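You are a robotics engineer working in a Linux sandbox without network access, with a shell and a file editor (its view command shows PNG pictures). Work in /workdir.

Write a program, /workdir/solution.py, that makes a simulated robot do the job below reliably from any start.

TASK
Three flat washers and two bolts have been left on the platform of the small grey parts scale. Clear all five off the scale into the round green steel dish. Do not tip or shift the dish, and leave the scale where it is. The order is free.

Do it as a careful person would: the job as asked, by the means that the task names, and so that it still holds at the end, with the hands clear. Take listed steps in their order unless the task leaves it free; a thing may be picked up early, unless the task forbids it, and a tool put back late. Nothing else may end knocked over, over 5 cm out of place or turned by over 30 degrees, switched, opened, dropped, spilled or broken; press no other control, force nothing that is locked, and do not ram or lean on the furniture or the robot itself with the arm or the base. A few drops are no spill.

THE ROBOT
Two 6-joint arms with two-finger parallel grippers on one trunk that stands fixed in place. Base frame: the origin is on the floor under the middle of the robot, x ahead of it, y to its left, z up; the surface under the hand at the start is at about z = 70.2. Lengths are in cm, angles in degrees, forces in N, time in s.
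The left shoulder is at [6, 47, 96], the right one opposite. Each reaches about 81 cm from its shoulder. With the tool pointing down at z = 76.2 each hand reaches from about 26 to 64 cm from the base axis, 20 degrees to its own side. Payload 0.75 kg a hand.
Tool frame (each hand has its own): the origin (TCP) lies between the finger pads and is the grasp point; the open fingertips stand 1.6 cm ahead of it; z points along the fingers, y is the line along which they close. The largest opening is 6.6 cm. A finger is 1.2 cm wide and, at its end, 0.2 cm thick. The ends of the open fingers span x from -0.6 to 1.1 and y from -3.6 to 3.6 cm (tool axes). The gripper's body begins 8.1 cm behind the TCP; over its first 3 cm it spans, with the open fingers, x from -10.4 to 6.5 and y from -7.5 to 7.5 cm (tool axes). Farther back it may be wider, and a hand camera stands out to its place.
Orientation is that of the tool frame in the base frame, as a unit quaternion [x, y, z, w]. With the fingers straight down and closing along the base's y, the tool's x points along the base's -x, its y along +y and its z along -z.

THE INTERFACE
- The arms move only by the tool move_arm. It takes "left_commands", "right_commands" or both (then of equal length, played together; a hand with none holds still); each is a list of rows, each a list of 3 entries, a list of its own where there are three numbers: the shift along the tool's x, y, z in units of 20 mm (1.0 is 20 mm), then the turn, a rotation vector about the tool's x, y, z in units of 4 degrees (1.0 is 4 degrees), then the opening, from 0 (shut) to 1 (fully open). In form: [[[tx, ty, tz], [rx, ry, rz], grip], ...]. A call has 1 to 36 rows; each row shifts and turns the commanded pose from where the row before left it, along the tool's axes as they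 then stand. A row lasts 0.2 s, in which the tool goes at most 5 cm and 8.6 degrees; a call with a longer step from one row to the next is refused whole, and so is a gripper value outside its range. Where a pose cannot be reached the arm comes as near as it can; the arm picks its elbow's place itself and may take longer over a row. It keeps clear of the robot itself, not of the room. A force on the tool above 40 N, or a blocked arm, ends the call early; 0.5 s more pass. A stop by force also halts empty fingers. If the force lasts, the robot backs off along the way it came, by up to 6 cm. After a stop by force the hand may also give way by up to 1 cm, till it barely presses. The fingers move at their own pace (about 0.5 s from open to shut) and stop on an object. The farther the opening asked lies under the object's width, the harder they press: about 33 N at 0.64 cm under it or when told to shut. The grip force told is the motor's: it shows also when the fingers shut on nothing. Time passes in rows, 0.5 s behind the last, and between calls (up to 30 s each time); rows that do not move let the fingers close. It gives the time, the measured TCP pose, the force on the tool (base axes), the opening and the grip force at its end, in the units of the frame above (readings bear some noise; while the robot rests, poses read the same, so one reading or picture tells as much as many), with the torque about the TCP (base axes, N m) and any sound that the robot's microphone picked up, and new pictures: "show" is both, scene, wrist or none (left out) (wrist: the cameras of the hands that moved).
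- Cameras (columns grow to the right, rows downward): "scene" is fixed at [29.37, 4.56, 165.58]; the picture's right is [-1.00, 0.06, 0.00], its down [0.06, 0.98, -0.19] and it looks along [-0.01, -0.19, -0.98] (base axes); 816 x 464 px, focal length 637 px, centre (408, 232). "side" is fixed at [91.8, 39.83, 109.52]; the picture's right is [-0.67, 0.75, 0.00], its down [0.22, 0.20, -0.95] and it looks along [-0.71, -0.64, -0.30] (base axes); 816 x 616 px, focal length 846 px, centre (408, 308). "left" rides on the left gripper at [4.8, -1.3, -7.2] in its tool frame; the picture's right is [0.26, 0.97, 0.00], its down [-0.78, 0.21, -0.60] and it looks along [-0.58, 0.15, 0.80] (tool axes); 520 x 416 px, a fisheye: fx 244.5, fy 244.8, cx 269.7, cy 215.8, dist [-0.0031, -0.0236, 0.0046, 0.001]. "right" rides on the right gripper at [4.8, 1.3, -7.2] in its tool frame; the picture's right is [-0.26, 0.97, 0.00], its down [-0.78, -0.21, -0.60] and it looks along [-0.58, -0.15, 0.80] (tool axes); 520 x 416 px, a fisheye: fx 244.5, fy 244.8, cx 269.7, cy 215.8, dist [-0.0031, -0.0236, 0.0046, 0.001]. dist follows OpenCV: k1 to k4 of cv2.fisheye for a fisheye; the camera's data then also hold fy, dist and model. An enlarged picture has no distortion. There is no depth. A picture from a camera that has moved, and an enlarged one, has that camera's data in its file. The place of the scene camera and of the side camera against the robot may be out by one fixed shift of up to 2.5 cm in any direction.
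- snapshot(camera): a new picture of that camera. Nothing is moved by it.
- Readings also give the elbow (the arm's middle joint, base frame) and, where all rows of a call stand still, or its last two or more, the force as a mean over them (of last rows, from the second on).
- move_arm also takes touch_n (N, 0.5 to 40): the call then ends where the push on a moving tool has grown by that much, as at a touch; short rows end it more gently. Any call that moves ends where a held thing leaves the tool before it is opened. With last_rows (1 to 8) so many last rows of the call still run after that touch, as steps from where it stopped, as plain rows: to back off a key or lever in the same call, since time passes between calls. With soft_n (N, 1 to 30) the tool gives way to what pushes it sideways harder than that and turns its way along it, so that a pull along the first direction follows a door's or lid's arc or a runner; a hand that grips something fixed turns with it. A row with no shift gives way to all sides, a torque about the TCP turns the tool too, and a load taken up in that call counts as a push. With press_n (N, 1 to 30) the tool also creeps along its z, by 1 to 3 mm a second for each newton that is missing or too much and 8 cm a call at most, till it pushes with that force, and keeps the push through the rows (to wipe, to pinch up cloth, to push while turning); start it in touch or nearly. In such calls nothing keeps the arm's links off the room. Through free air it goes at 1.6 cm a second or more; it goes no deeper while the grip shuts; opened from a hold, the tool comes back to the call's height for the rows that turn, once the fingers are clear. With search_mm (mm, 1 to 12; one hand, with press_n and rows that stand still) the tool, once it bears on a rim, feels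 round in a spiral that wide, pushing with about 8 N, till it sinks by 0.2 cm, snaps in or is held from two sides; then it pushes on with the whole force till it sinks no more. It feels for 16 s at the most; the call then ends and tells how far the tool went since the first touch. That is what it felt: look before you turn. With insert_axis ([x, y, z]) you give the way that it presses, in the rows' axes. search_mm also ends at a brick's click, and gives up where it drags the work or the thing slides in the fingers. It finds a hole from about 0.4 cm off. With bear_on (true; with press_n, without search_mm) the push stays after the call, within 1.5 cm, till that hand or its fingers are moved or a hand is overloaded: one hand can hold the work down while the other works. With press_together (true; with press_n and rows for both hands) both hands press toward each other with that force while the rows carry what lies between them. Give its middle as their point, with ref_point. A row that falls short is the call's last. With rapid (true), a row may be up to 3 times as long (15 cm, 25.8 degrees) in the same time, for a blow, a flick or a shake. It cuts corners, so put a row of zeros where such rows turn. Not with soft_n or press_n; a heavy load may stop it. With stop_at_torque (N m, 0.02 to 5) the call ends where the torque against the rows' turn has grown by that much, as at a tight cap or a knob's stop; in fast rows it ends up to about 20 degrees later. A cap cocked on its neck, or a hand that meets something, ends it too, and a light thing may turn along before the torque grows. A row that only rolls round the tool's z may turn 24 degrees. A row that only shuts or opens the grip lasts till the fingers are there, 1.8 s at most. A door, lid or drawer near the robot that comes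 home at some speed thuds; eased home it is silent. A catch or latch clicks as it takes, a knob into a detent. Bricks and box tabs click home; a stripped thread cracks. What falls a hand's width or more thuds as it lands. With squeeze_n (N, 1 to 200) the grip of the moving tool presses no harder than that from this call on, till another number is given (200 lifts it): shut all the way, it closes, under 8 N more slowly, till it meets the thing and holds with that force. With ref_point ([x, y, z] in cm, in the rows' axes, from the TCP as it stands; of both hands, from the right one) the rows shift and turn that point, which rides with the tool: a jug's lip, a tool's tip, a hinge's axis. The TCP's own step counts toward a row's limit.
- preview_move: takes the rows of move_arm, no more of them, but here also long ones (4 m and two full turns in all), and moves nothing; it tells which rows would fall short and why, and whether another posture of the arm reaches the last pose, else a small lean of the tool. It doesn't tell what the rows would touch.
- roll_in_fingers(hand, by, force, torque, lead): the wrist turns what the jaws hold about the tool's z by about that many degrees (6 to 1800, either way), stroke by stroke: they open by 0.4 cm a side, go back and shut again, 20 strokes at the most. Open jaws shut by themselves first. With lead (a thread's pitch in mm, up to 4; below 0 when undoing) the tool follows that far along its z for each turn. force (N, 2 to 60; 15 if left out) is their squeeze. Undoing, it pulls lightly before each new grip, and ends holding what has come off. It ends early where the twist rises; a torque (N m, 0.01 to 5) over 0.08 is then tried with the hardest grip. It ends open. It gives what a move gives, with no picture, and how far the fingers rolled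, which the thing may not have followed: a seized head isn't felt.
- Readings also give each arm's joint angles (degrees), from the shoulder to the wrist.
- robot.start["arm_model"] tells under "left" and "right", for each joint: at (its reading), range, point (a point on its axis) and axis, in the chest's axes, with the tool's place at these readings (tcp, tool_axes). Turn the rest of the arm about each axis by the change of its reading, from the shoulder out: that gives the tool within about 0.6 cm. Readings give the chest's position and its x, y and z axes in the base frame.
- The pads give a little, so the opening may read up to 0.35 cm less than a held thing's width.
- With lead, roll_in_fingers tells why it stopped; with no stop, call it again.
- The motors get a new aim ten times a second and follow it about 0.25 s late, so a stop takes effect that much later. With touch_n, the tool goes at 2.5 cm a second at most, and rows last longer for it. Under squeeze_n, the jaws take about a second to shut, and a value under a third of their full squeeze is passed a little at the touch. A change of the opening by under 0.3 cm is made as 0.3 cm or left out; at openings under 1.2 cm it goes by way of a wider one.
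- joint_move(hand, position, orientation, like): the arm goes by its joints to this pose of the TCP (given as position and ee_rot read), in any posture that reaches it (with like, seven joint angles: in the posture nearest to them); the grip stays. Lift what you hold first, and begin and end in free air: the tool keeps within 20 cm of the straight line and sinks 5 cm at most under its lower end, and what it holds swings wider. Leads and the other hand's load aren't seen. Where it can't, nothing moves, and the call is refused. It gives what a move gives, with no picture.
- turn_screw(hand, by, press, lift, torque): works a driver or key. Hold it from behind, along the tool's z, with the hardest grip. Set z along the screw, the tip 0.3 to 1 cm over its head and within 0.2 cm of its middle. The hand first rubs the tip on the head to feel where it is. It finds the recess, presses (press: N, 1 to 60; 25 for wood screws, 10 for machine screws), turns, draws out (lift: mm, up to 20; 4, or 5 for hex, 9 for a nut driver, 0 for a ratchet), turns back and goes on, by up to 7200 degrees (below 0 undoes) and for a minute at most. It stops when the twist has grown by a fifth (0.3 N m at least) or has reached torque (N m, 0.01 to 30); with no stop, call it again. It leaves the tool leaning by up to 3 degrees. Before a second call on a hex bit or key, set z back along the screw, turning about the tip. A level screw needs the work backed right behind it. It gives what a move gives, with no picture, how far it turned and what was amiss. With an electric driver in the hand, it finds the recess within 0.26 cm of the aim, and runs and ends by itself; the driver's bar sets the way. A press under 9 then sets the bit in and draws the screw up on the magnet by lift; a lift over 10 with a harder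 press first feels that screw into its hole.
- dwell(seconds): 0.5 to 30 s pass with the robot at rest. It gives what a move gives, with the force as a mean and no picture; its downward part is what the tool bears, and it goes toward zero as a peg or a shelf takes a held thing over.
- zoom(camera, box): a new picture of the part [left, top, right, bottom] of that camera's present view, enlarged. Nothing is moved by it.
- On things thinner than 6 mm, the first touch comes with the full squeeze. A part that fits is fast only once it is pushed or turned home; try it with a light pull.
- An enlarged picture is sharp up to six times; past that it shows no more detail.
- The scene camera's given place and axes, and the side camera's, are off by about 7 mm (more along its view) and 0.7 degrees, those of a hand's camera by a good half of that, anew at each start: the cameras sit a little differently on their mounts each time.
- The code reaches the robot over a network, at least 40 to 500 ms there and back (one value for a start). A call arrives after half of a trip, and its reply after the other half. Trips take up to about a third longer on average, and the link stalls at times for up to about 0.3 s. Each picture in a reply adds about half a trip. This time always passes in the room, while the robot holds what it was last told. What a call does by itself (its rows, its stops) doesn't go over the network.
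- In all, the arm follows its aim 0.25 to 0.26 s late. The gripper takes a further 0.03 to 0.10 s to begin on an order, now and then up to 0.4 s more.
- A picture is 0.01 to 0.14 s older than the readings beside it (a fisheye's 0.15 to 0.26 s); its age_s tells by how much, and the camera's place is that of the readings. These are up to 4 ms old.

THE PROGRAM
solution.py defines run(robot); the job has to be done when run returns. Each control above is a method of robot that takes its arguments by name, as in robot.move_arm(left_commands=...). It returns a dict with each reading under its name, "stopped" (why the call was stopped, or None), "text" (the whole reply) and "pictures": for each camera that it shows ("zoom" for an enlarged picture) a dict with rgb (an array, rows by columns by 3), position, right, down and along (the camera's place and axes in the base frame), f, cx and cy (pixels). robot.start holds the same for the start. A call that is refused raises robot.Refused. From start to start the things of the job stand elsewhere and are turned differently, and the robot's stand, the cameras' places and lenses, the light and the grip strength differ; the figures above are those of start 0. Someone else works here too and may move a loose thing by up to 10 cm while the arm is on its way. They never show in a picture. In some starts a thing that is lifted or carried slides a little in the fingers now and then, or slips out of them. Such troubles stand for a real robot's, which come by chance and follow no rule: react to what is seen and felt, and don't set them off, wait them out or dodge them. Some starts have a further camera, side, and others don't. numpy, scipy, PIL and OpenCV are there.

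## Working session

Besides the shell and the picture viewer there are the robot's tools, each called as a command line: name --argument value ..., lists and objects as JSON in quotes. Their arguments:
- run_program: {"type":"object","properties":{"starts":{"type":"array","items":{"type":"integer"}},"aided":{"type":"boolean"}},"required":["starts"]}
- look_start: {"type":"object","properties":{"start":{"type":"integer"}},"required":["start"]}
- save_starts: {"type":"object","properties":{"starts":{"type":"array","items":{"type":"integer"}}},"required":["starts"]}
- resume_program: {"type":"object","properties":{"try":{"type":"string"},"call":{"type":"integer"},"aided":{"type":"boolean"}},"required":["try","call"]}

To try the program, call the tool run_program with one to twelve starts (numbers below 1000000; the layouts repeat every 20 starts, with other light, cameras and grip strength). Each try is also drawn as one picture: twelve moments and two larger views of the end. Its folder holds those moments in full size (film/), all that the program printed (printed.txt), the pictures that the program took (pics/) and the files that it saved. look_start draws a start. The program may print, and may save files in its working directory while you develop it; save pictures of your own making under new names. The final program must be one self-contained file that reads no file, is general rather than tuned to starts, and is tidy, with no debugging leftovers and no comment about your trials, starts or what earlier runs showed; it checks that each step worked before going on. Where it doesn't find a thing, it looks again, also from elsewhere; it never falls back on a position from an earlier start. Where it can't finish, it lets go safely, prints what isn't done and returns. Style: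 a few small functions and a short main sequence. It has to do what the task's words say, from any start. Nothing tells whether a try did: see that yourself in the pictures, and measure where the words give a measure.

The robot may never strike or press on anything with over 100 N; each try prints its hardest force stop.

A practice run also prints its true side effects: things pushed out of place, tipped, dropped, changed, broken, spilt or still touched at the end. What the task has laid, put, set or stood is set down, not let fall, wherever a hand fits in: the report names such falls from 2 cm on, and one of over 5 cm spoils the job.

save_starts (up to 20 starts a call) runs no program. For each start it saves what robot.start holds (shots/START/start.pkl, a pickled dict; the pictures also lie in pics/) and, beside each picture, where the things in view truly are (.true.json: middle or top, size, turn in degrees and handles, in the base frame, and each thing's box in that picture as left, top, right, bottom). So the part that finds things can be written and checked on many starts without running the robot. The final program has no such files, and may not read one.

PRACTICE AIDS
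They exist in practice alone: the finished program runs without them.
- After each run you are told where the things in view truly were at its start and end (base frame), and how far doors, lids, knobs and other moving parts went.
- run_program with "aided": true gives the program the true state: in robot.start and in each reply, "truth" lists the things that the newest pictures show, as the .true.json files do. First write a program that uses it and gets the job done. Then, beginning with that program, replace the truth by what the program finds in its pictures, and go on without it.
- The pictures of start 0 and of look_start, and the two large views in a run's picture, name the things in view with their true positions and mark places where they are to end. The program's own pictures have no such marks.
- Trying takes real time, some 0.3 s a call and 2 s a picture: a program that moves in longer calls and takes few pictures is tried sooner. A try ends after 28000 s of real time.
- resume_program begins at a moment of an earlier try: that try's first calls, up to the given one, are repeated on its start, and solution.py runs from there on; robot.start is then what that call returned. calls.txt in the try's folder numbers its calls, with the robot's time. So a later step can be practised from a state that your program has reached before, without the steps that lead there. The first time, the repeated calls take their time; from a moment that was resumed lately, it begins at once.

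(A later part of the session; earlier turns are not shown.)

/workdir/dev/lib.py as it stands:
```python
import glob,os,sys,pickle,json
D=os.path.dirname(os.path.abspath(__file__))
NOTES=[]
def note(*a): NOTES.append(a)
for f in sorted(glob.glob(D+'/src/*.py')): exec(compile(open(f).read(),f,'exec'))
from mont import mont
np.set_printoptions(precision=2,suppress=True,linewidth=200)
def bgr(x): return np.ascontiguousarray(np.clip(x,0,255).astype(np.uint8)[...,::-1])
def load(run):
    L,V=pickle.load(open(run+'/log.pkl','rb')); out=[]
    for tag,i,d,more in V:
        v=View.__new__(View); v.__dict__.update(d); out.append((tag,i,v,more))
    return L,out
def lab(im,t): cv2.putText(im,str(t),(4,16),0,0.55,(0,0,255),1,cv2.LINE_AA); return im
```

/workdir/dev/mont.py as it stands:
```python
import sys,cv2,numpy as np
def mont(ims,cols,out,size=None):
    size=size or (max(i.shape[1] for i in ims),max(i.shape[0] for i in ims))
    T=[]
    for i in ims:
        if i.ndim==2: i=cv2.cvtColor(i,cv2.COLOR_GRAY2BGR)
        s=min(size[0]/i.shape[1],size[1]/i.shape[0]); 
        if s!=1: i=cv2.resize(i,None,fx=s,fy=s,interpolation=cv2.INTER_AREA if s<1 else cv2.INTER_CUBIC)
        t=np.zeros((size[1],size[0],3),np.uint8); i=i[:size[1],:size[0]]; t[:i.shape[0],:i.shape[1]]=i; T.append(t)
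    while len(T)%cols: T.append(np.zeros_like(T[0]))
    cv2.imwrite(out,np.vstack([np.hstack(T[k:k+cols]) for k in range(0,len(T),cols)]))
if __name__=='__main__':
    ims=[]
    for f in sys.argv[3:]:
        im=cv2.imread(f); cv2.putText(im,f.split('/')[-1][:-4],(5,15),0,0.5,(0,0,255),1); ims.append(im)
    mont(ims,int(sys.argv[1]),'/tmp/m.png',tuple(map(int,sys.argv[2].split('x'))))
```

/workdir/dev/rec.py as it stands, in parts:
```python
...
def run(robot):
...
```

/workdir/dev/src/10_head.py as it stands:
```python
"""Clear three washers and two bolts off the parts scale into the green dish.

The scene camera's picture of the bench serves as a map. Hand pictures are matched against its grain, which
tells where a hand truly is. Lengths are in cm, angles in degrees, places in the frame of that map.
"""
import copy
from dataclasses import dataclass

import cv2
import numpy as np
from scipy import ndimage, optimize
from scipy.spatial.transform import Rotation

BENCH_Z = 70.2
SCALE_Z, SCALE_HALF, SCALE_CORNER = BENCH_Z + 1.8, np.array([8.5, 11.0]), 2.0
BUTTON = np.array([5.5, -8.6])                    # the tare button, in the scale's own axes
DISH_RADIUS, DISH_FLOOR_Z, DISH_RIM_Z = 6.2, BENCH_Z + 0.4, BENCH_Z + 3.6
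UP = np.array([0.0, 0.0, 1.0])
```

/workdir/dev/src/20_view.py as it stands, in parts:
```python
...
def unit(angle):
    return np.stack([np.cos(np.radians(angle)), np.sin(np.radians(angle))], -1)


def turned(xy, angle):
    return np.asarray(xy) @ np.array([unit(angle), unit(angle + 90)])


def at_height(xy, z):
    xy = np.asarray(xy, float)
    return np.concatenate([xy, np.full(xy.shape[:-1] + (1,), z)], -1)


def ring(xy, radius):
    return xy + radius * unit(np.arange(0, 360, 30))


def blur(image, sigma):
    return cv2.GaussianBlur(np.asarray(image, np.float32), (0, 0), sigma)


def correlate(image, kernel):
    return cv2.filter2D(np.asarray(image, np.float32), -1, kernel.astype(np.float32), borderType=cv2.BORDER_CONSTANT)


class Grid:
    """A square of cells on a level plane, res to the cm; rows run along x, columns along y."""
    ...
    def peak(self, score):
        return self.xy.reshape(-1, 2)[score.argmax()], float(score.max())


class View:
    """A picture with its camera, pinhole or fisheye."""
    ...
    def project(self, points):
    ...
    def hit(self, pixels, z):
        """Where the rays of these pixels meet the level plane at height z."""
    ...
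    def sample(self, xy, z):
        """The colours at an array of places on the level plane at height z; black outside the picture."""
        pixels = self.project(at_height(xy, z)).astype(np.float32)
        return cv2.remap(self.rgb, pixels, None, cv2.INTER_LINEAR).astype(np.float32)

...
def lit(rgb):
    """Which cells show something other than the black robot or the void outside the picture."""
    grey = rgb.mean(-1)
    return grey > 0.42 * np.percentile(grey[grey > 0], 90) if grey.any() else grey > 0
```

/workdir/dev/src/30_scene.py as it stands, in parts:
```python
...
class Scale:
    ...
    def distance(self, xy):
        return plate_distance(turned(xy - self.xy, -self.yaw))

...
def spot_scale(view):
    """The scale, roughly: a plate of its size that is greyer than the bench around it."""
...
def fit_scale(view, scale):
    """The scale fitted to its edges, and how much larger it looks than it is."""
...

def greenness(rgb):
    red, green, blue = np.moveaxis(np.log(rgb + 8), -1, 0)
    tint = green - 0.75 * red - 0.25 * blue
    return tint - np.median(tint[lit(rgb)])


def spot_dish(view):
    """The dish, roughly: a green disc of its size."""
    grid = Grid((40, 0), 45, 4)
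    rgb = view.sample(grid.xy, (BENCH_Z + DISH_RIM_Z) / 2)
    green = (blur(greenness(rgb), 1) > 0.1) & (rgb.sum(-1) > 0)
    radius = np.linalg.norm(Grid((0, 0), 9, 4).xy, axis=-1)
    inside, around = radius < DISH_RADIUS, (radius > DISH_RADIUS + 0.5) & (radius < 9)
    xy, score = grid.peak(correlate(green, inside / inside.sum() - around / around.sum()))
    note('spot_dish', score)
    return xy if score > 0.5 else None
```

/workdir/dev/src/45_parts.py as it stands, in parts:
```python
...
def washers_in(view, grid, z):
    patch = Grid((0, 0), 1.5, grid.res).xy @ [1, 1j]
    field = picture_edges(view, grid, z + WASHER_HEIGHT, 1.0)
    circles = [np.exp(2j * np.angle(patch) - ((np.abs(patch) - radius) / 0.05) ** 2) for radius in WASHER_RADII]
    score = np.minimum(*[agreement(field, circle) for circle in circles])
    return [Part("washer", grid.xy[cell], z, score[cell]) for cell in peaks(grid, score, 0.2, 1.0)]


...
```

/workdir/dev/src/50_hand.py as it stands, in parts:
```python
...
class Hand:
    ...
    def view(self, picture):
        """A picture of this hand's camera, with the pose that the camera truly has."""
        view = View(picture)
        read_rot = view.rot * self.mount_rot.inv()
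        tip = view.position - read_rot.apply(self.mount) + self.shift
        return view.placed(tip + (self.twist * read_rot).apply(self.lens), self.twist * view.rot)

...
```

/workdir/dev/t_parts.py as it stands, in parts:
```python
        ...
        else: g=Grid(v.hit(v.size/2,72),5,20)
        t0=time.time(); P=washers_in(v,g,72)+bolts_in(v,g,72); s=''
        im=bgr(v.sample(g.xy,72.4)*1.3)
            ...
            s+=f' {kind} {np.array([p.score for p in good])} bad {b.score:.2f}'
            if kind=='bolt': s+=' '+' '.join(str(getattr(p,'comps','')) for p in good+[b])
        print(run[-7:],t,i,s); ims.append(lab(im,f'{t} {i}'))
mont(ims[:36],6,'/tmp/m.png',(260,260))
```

```bash
cd /workdir/dev; ls ../runs/006_start2/film | head -20; cat > /tmp/a.py <<'E'
import sys; sys.path.insert(0,'/workdir/dev')
from lib import *
ims=[]
for s in range(60):
    st=pickle.load(open(f'/workdir/shots/{s}/start.pkl','rb'))
    if 'side' not in st['pictures']: continue
    v=View(st['pictures']['side'])
    for side in('left','right'):
        R=Rotation.from_quat(st[side+'_ee_rot']); p=np.array(st[side+'_position'])
        px=v.project(p+R.apply([0,0,-4.]))
        if (px>70).all() and (px<v.size-70).all():
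            d=R.inv().apply(v.position-p); dist=np.linalg.norm(d); d/=dist
            ax=0 if abs(d[0])>abs(d[1]) else 1
            if abs(d[ax])<0.9: continue
            a,b=np.meshgrid(np.arange(-12,12,.05),np.arange(-16,6,.05))
            P=np.stack([a*0,a,b] if ax==0 else [a,a*0,b],-1)
            im=cv2.remap(v.rgb,v.project(p+P@R.as_matrix().T).astype(np.float32),None,cv2.INTER_CUBIC)
            im=bgr(255*(im/255)**0.6); im[::40,::4]=(0,255,0); im[::4,::40]=(0,255,0)
            ims.append(lab(im,f'{s} {side} {d}'))
print(len(ims)); mont(ims[:9],3,'/tmp/m.png')
E
python /tmp/a.py
```

```text
00_0s.png
01_8s.png
02_19s.png
03_30s.png
04_43s.png
05_53s.png
06_58s.png
07_70s.png
08_82s.png
09_92s.png
10_105s.png
11_116s.png
41
```

View /tmp/m.png

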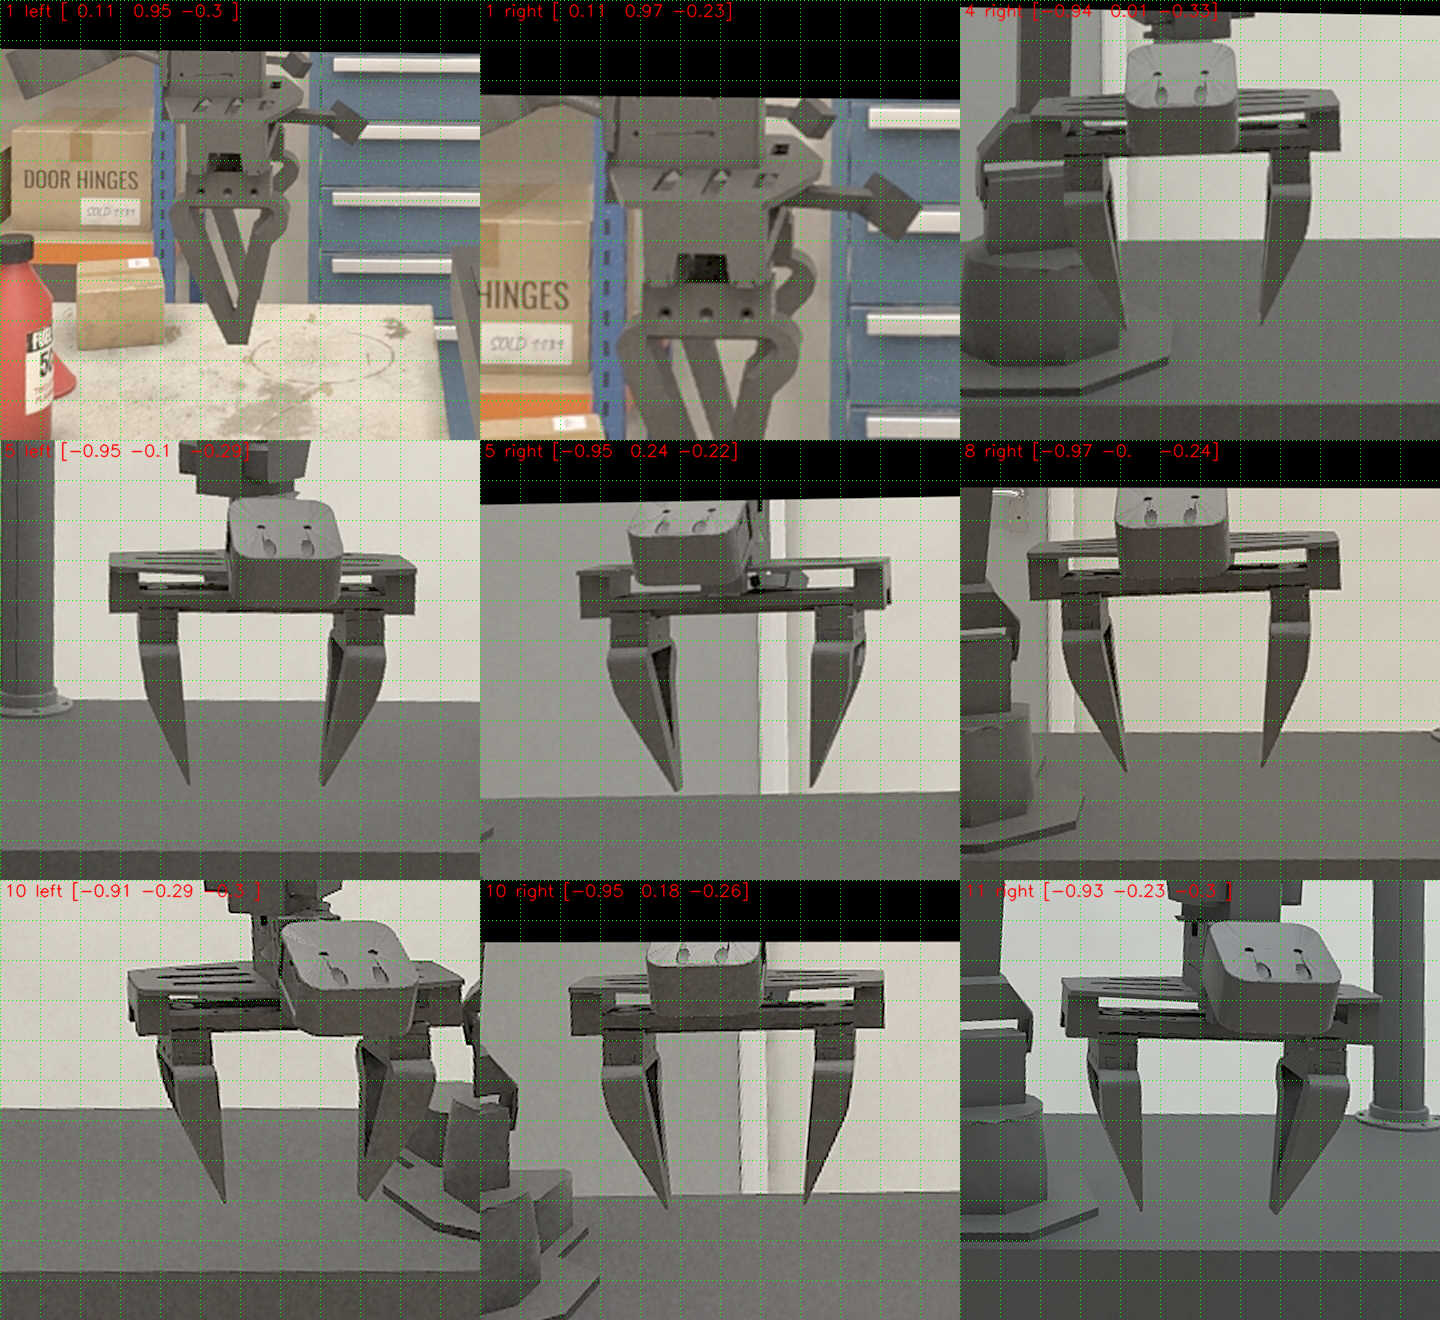

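```bash
cd /workdir/dev; python - <<'E'
import re
p='src/30_scene.py'; s=open(p).read()
i=s.index('def greenness')
s=s[:i]+'''def spot_dish(view):
    """The middle of the dish: a round patch that is green at the height of the bench and of the rim alike."""
    grid = Grid((40, 0), 45, 5)
    green, other = True, False
    for z in (BENCH_Z, DISH_RIM_Z):
        rgb = view.sample(grid.xy, z)
        seen = lit(rgb)
        tint = blur(np.log(rgb + 8) @ [-0.75, 1, -0.25], 0.7)
        here = (tint > np.median(tint[seen]) + 0.1) & rgb.any(-1)
        green, other = green & here, other | (seen & ~here)
    radius = np.linalg.norm(Grid((0, 0), 8, 5).xy, axis=-1) - DISH_RADIUS
    template = -np.sign(radius) * (np.abs(radius) < 1.5)
    xy, score = grid.peak(correlate(1.0 * green - other, template / np.abs(template).sum()))
    note('spot_dish', score, xy)
    return xy if score > 0.3 else None


'''
open(p,'w').write(s)
E
cat > t_dish.py <<'E'
from lib import *
E=[]
for s in range(60):
    st=pickle.load(open(f'/workdir/shots/{s}/start.pkl','rb')); v=View(st['pictures']['scene'])
    T=json.load(open(f'/workdir/shots/{s}/pics/000_scene.true.json'))['things']
    S=[t for t in T if t['name']=='parts scale'][0]; D=[t for t in T if t['name']=='washer dish'][0]
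    sc,k=fit_scale(v,spot_scale(v)); d=spot_dish(v)
    yaw=(sc.yaw-S['yaw']+90)%180-90
    e=d-(sc.xy+k*turned(np.array(D['centre'][:2])-S['centre'][:2],yaw)); E.append([*e,NOTES[-1][1]])
E=np.array(E); print(E.mean(0),E.std(0),np.abs(E).max(0),np.sort(E[:,2])[:8])
for r in (2,14,19):
    L,V=load(f'/workdir/runs/006_start{r}')
    for t,i,v,m in V:
        if t in('overdish','scene'):
            d=spot_dish(v); tr=[x[1] for x in m[-1] if x[0]=='washer dish']
            print(r,t,NOTES[-1][1],d-tr[0] if tr and d is not None else d)
        if t in('lifted',): d=spot_dish(v); print(r,t,NOTES[-1])
E
python t_dish.py
```

```text
[-0.27  0.06  0.8 ] [0.15 0.2  0.08] [0.66 0.59 0.94] [0.49 0.6  0.63 0.68 0.7  0.7  0.7  0.73]
2 scene 0.8354993462562561 [-0.49  0.28]
2 lifted ('spot_dish', 0.24384406208992004, array([ 71.4, -20.2]))
2 overdish 0.6268810033798218 [-0.49  0.08]
2 lifted ('spot_dish', 0.24452805519104004, array([ 71.4, -27.4]))
2 overdish 0.6282489895820618 [-0.49  0.08]
2 lifted ('spot_dish', 0.21580028533935547, array([ 67.8, -28.4]))
2 overdish 0.5427497029304504 [0.11 0.08]
14 scene 0.8313953876495361 [-0.43  0.4 ]
14 lifted ('spot_dish', 0.23050616681575775, array([ 58.8, -34.2]))
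14 overdish 0.5639535188674927 [-0.23  0.4 ]
14 lifted ('spot_dish', 0.16723667085170746, array([60.4,  2. ]))
14 overdish 0.5697674751281738 [-0.23  0.4 ]
14 lifted ('spot_dish', 0.18502052128314972, array([80. ,  4.2]))
14 overdish 0.5352257490158081 [-0.23  0.4 ]
19 scene 0.6730506420135498 [-0.37 -0.13]
19 lifted ('spot_dish', 0.1860465258359909, array([79.4, -7.6]))
19 overdish 0.4832421541213989 [-0.17 -0.13]
19 lifted ('spot_dish', 0.19562244415283203, array([ 73.4, -10.4]))
19 overdish 0.4705882668495178 [-0.17 -0.13]
19 lifted ('spot_dish', 0.1997264176607132, array([ 66. , -17.8]))
19 overdish 0.4750342071056366 [-0.17 -0.13]
```

```bash
cd /workdir/dev; cat > /tmp/a.py <<'E'
import sys; sys.path.insert(0,'/workdir/dev')
from lib import *
K=[]
for s in range(60):
    st=pickle.load(open(f'/workdir/shots/{s}/start.pkl','rb')); v=View(st['pictures']['scene'])
    T=json.load(open(f'/workdir/shots/{s}/pics/000_scene.true.json'))['things']
    S=[t for t in T if t['name']=='parts scale'][0]; D=[t for t in T if t['name']=='washer dish'][0]
    sc,k=fit_scale(v,spot_scale(v)); d=spot_dish(v)
    K.append([k,np.linalg.norm(d-sc.xy)/np.linalg.norm(np.array(D['centre'][:2])-S['centre'][:2]),*(sc.xy-S['centre'][:2]),*(d-D['centre'][:2])])
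K=np.array(K); np.set_printoptions(precision=4); print(K.mean(0),K.std(0),(K[:,0]-K[:,1]).std())
for r in (2,14,19):
    L,V=load(f'/workdir/runs/006_start{r}')
    for t,i,v,m in V:
        if t in('scenezoom','overview'):
            sc=[x for x in m[0] if x[0]=='parts scale'][0]
            W=[p for p in washers_in(v,Grid(sc[1],15,20),72) if p.score>.45]
            Tw=np.array([x[1] for x in m[0] if x[0]=='washer'])
            print(r,t,[np.round(p.xy-Tw[np.linalg.norm(Tw-p.xy,axis=1).argmin()],2) for p in W], max(np.linalg.norm(a.xy-b.xy) for a in W for b in W), fit_scale(v,Scale(sc[1],sc[3]))[1])
E
python /tmp/a.py; grep -h '\] k ' ../runs/006*/notes.txt
```

```text
[ 1.0078  1.0191  0.1859 -0.0998 -0.2633 -0.0067] [0.0091 0.0097 0.8474 0.861  0.8376 0.8308] 0.006440993879775124
2 scenezoom [array([-0.21,  0.04]), array([-0.14, -0.02]), array([-0.17, -0.07])] 10.062305898749052 0.9996512553208157
2 overview [array([-0.21,  0.14]), array([-0.14,  0.08]), array([-0.17, -0.12])] 10.20992164514498 1.0076490324082945
14 scenezoom [array([-0.05,  0.02]), array([-0.03,  0.06]), array([0.08, 0.1 ])] 10.140019723846695 1.0001084577643813
14 overview [array([-0.1 ,  0.07]), array([-0.03,  0.11]), array([0.08, 0.15])] 10.170176989610356 1.0166935001258872
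19 scenezoom [array([-0.13, -0.08]), array([-0.09, -0.05]), array([-0.1 , -0.01])] 10.105567772272867 1.000262148194778
19 overview [array([-0.03, -0.03]), array([0.01, 0.05]), array([0.  , 0.09])] 10.120523701864443 1.010324547871029
[6] k 1.01
[6] k 1.01
[6] k 1.01
```

```bash
cd /workdir/dev; sed -i 's/np.array(\[8.5, 11.0\])/np.array([8.4, 10.9])/' src/10_head.py
cat > src/45_parts.py <<'E'
# ---------------------------------------------------------------- washers and bolts

WASHER_RADII, WASHER_HEIGHT = (1.2, 0.65), 0.25
SHANK_RADIUS, SHANK_LENGTH, HEAD_RADIUS, HEAD_LENGTH, BOLT_AXIS_HEIGHT = 0.5, 5.0, 0.92, 0.75, 0.7


@dataclass(eq=False)
class Part:
    kind: str
    xy: np.ndarray                                # a washer's middle, or the middle of a bolt's shank
    z: float                                      # of what it lies on
    score: float
    yaw: float = 0.0                              # from a bolt's head to its point

    def discs(self):
        """The part as upright discs: middle, radius and height."""
        if self.kind == "washer":
            return [(self.xy, WASHER_RADII[0], WASHER_HEIGHT)]
        shank = [(self.xy + along * unit(self.yaw), SHANK_RADIUS, 1.3) for along in np.linspace(-2, 2, 6)]
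        return shank + [(self.xy - 2.6 * unit(self.yaw), HEAD_RADIUS, 1.8)]

    def outline(self):
        return at_height(np.concatenate([ring(xy, radius)[::3] for xy, radius, _ in self.discs()]), self.z)


def slope(shade, sigma):
    down, across = [ndimage.gaussian_filter(shade, sigma, order=order) for order in ((1, 0), (0, 1))]
    return down + 1j * across


def edge_field(shade, sigma, floor):
    """Which way sharp edges run, as complex numbers of doubled angle; all well over floor count alike."""
    fine = slope(shade, sigma)
    sharp = np.maximum(np.abs(fine) - np.abs(slope(shade, 3 * sigma)), 0)
    return np.exp(2j * np.angle(fine)) * sharp ** 2 / (sharp ** 2 + floor ** 2)


def picture_edges(view, grid, z, sigma):
    grey = view.sample(grid.xy, z).mean(-1)
    usable = ndimage.minimum_filter(grey > 0.25 * np.median(grey[grey > 0] if grey.any() else 1), 7)
    return edge_field(np.log(grey + 8), sigma, 0.006 / sigma) * usable


def agreement(field, template):
    """How well the edges around each cell follow the template's, from -1 to 1."""
    return (correlate(field.real, template.real) + correlate(field.imag, template.imag)) / np.abs(template).sum()


def peaks(score, least, apart):
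    return list(zip(*np.nonzero((score == ndimage.maximum_filter(score, 2 * apart + 1)) & (score > least))))


def washers_in(view, centre, z, half):
    grid = Grid(centre, half, 20)
    field = picture_edges(view, grid, z + WASHER_HEIGHT, 1.0)
    patch = Grid((0, 0), 1.5, grid.res).xy @ [1, 1j]
    circles = [np.exp(2j * np.angle(patch) - ((np.abs(patch) - radius) / 0.05) ** 2) for radius in WASHER_RADII]
    score = np.minimum(*[agreement(field, circle) for circle in circles])
    return [Part("washer", grid.xy[cell], z, score[cell]) for cell in peaks(score, WASHER_LEAST, grid.res)]


def bolt_edges(yaw, slant, res):
    """The edges of a lying bolt: flank, flank, head and point. Its picture shifts by slant per cm of height."""
    patch = Grid((0, 0), 5, res).xy
    ends = -SHANK_LENGTH / 2 + np.array([SHANK_LENGTH, 0, -HEAD_LENGTH])
    mask = np.zeros(patch.shape[:2], np.uint8)
    for radius, span in ((SHANK_RADIUS, ends[:2]), (HEAD_RADIUS, ends[1:])):
        points = np.array([turned((x, side), yaw) + up * slant for x in span for side, up in ring(0, radius)])
        cells = np.round((points[:, ::-1] * res + len(mask) // 2) * 16).astype(np.int32)
        cv2.fillConvexPoly(mask, cv2.convexHull(cells), 1, shift=4)
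    along, across = np.moveaxis(turned(patch, -yaw), -1, 0)
    shank = np.abs(along - 0.3) < 2
    zones = [shank & (across > 0), shank & (across < 0), along < -1.7, along > 2.3]
    edges = edge_field(mask.astype(float), 1.0, 0.1) * np.array(zones)
    return edges / np.abs(edges).sum((1, 2), keepdims=True)


def bolts_in(view, centre, z, half, scale):
    grid, height = Grid(centre, half, 10), z + BOLT_AXIS_HEIGHT
    field = picture_edges(view, Grid(centre, half, 20), height, 1.6)[::2, ::2]
    scale_edge = view.hit(view.project(at_height(grid.xy, height)), SCALE_Z)
    field *= np.abs(scale.distance(scale_edge) - 0.1) > 0.4
    slant = (centre - view.position[:2]) / (view.position[2] - height)
    yaws, weights = np.arange(0, 360, 4), np.array([0.25, 0.25, 0.35, 0.15])
    templates = [bolt_edges(yaw, slant, grid.res) for yaw in yaws]
    scores = np.array([agreement(field, np.tensordot(weights, edges, 1)) for edges in templates])
    padded, bolts = np.pad(field, 5 * grid.res), []
    for row, col in peaks(scores.max(0), BOLT_LEAST, 2 * grid.res):
        best = scores[:, row, col].argmax()
        around = padded[row:row + 10 * grid.res + 1, col:col + 10 * grid.res + 1]
        left, right = (templates[best][:2] * around.conj()).real.sum((1, 2))
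        score = scores[best, row, col] - 0.15 * abs(left - right)
        if score > BOLT_LEAST:
            bolts.append(Part("bolt", grid.xy[row, col], z, score, yaws[best]))
    return bolts


E
sed -i 's/^SHANK_RADIUS, SHANK_LENGTH, HEAD_RADIUS.*/&\nWASHER_LEAST, BOLT_LEAST = 0.42, 0.42              # the scores from which a match counts/' src/45_parts.py
python - <<'E'
p='t_parts.py'; s=open(p).read()
s=s.replace("P=washers_in(v,g,72)+bolts_in(v,g,72)","c=g.xy.mean((0,1)); hf=len(g.xy)//2/20; P=washers_in(v,c,72,hf)+bolts_in(v,c,72,hf,SC)")
s=s.replace("    for t,i,v,m in V:\n","    SC=Scale(*V[0][3][:2])\n    for t,i,v,m in V:\n").replace("ims=[]","import lib; lib.WASHER_LEAST=lib.BOLT_LEAST=0.2\nims=[]")
s=s.replace("            if kind=='bolt': s+=' '+' '.join(str(getattr(p,'comps','')) for p in good+[b])\n","").replace("print(run[-7:],t,i,s)","t.startswith('washer') or print(run[-7:],t,i,s,round(time.time()-t0,1))")
open(p,'w').write(s)
E
time python t_parts.py ../runs/006_start2 ../runs/006_start14 ../runs/006_start19
```

```text
_start2 scenezoom 6  washer [0.76 0.79 0.82] bad 0.31 bolt [0.63 0.61] bad 0.29 2.5
_start2 overview 11  washer [0.96 0.91 0.64] bad 0.33 bolt [0.7  0.67] bad 0.26 2.6
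_start2 bolt8 67  washer [] bad 0.00 bolt [0.53] bad 0.26 0.9
_start2 bolt3.5 69  washer [] bad 0.00 bolt [0.48] bad 0.00 0.6
_start2 bolt1.0 71  washer [] bad 0.00 bolt [0.4] bad 0.00 0.9
start14 scenezoom 6  washer [0.89 0.69 0.48] bad 0.27 bolt [0.69 0.64] bad 0.33 1.9
start14 overview 11  washer [0.89 0.81 0.95] bad 0.34 bolt [0.62 0.71] bad 0.27 1.9
start14 bolt8 66  washer [] bad 0.00 bolt [0.54] bad 0.22 0.7
start14 bolt3.5 68  washer [] bad 0.21 bolt [0.49] bad 0.00 0.7
start14 bolt1.0 70  washer [] bad 0.00 bolt [0.46] bad 0.33 0.8
start19 scenezoom 6  washer [0.89 0.93 0.93] bad 0.23 bolt [0.73 0.7 ] bad 0.28 1.6
start19 overview 11  washer [0.93 0.87 0.94] bad 0.27 bolt [0.7  0.72] bad 0.33 1.6
start19 bolt8 68  washer [0.35] bad 0.00 bolt [0.74] bad 0.00 1.0
start19 bolt3.5 70  washer [0.79] bad 0.00 bolt [0.58] bad 0.00 0.7
start19 bolt1.0 72  washer [0.55] bad 0.00 bolt [0.43] bad 0.00 0.8
real	0m34.956s
user	0m41.217s
sys	0m1.261s
```

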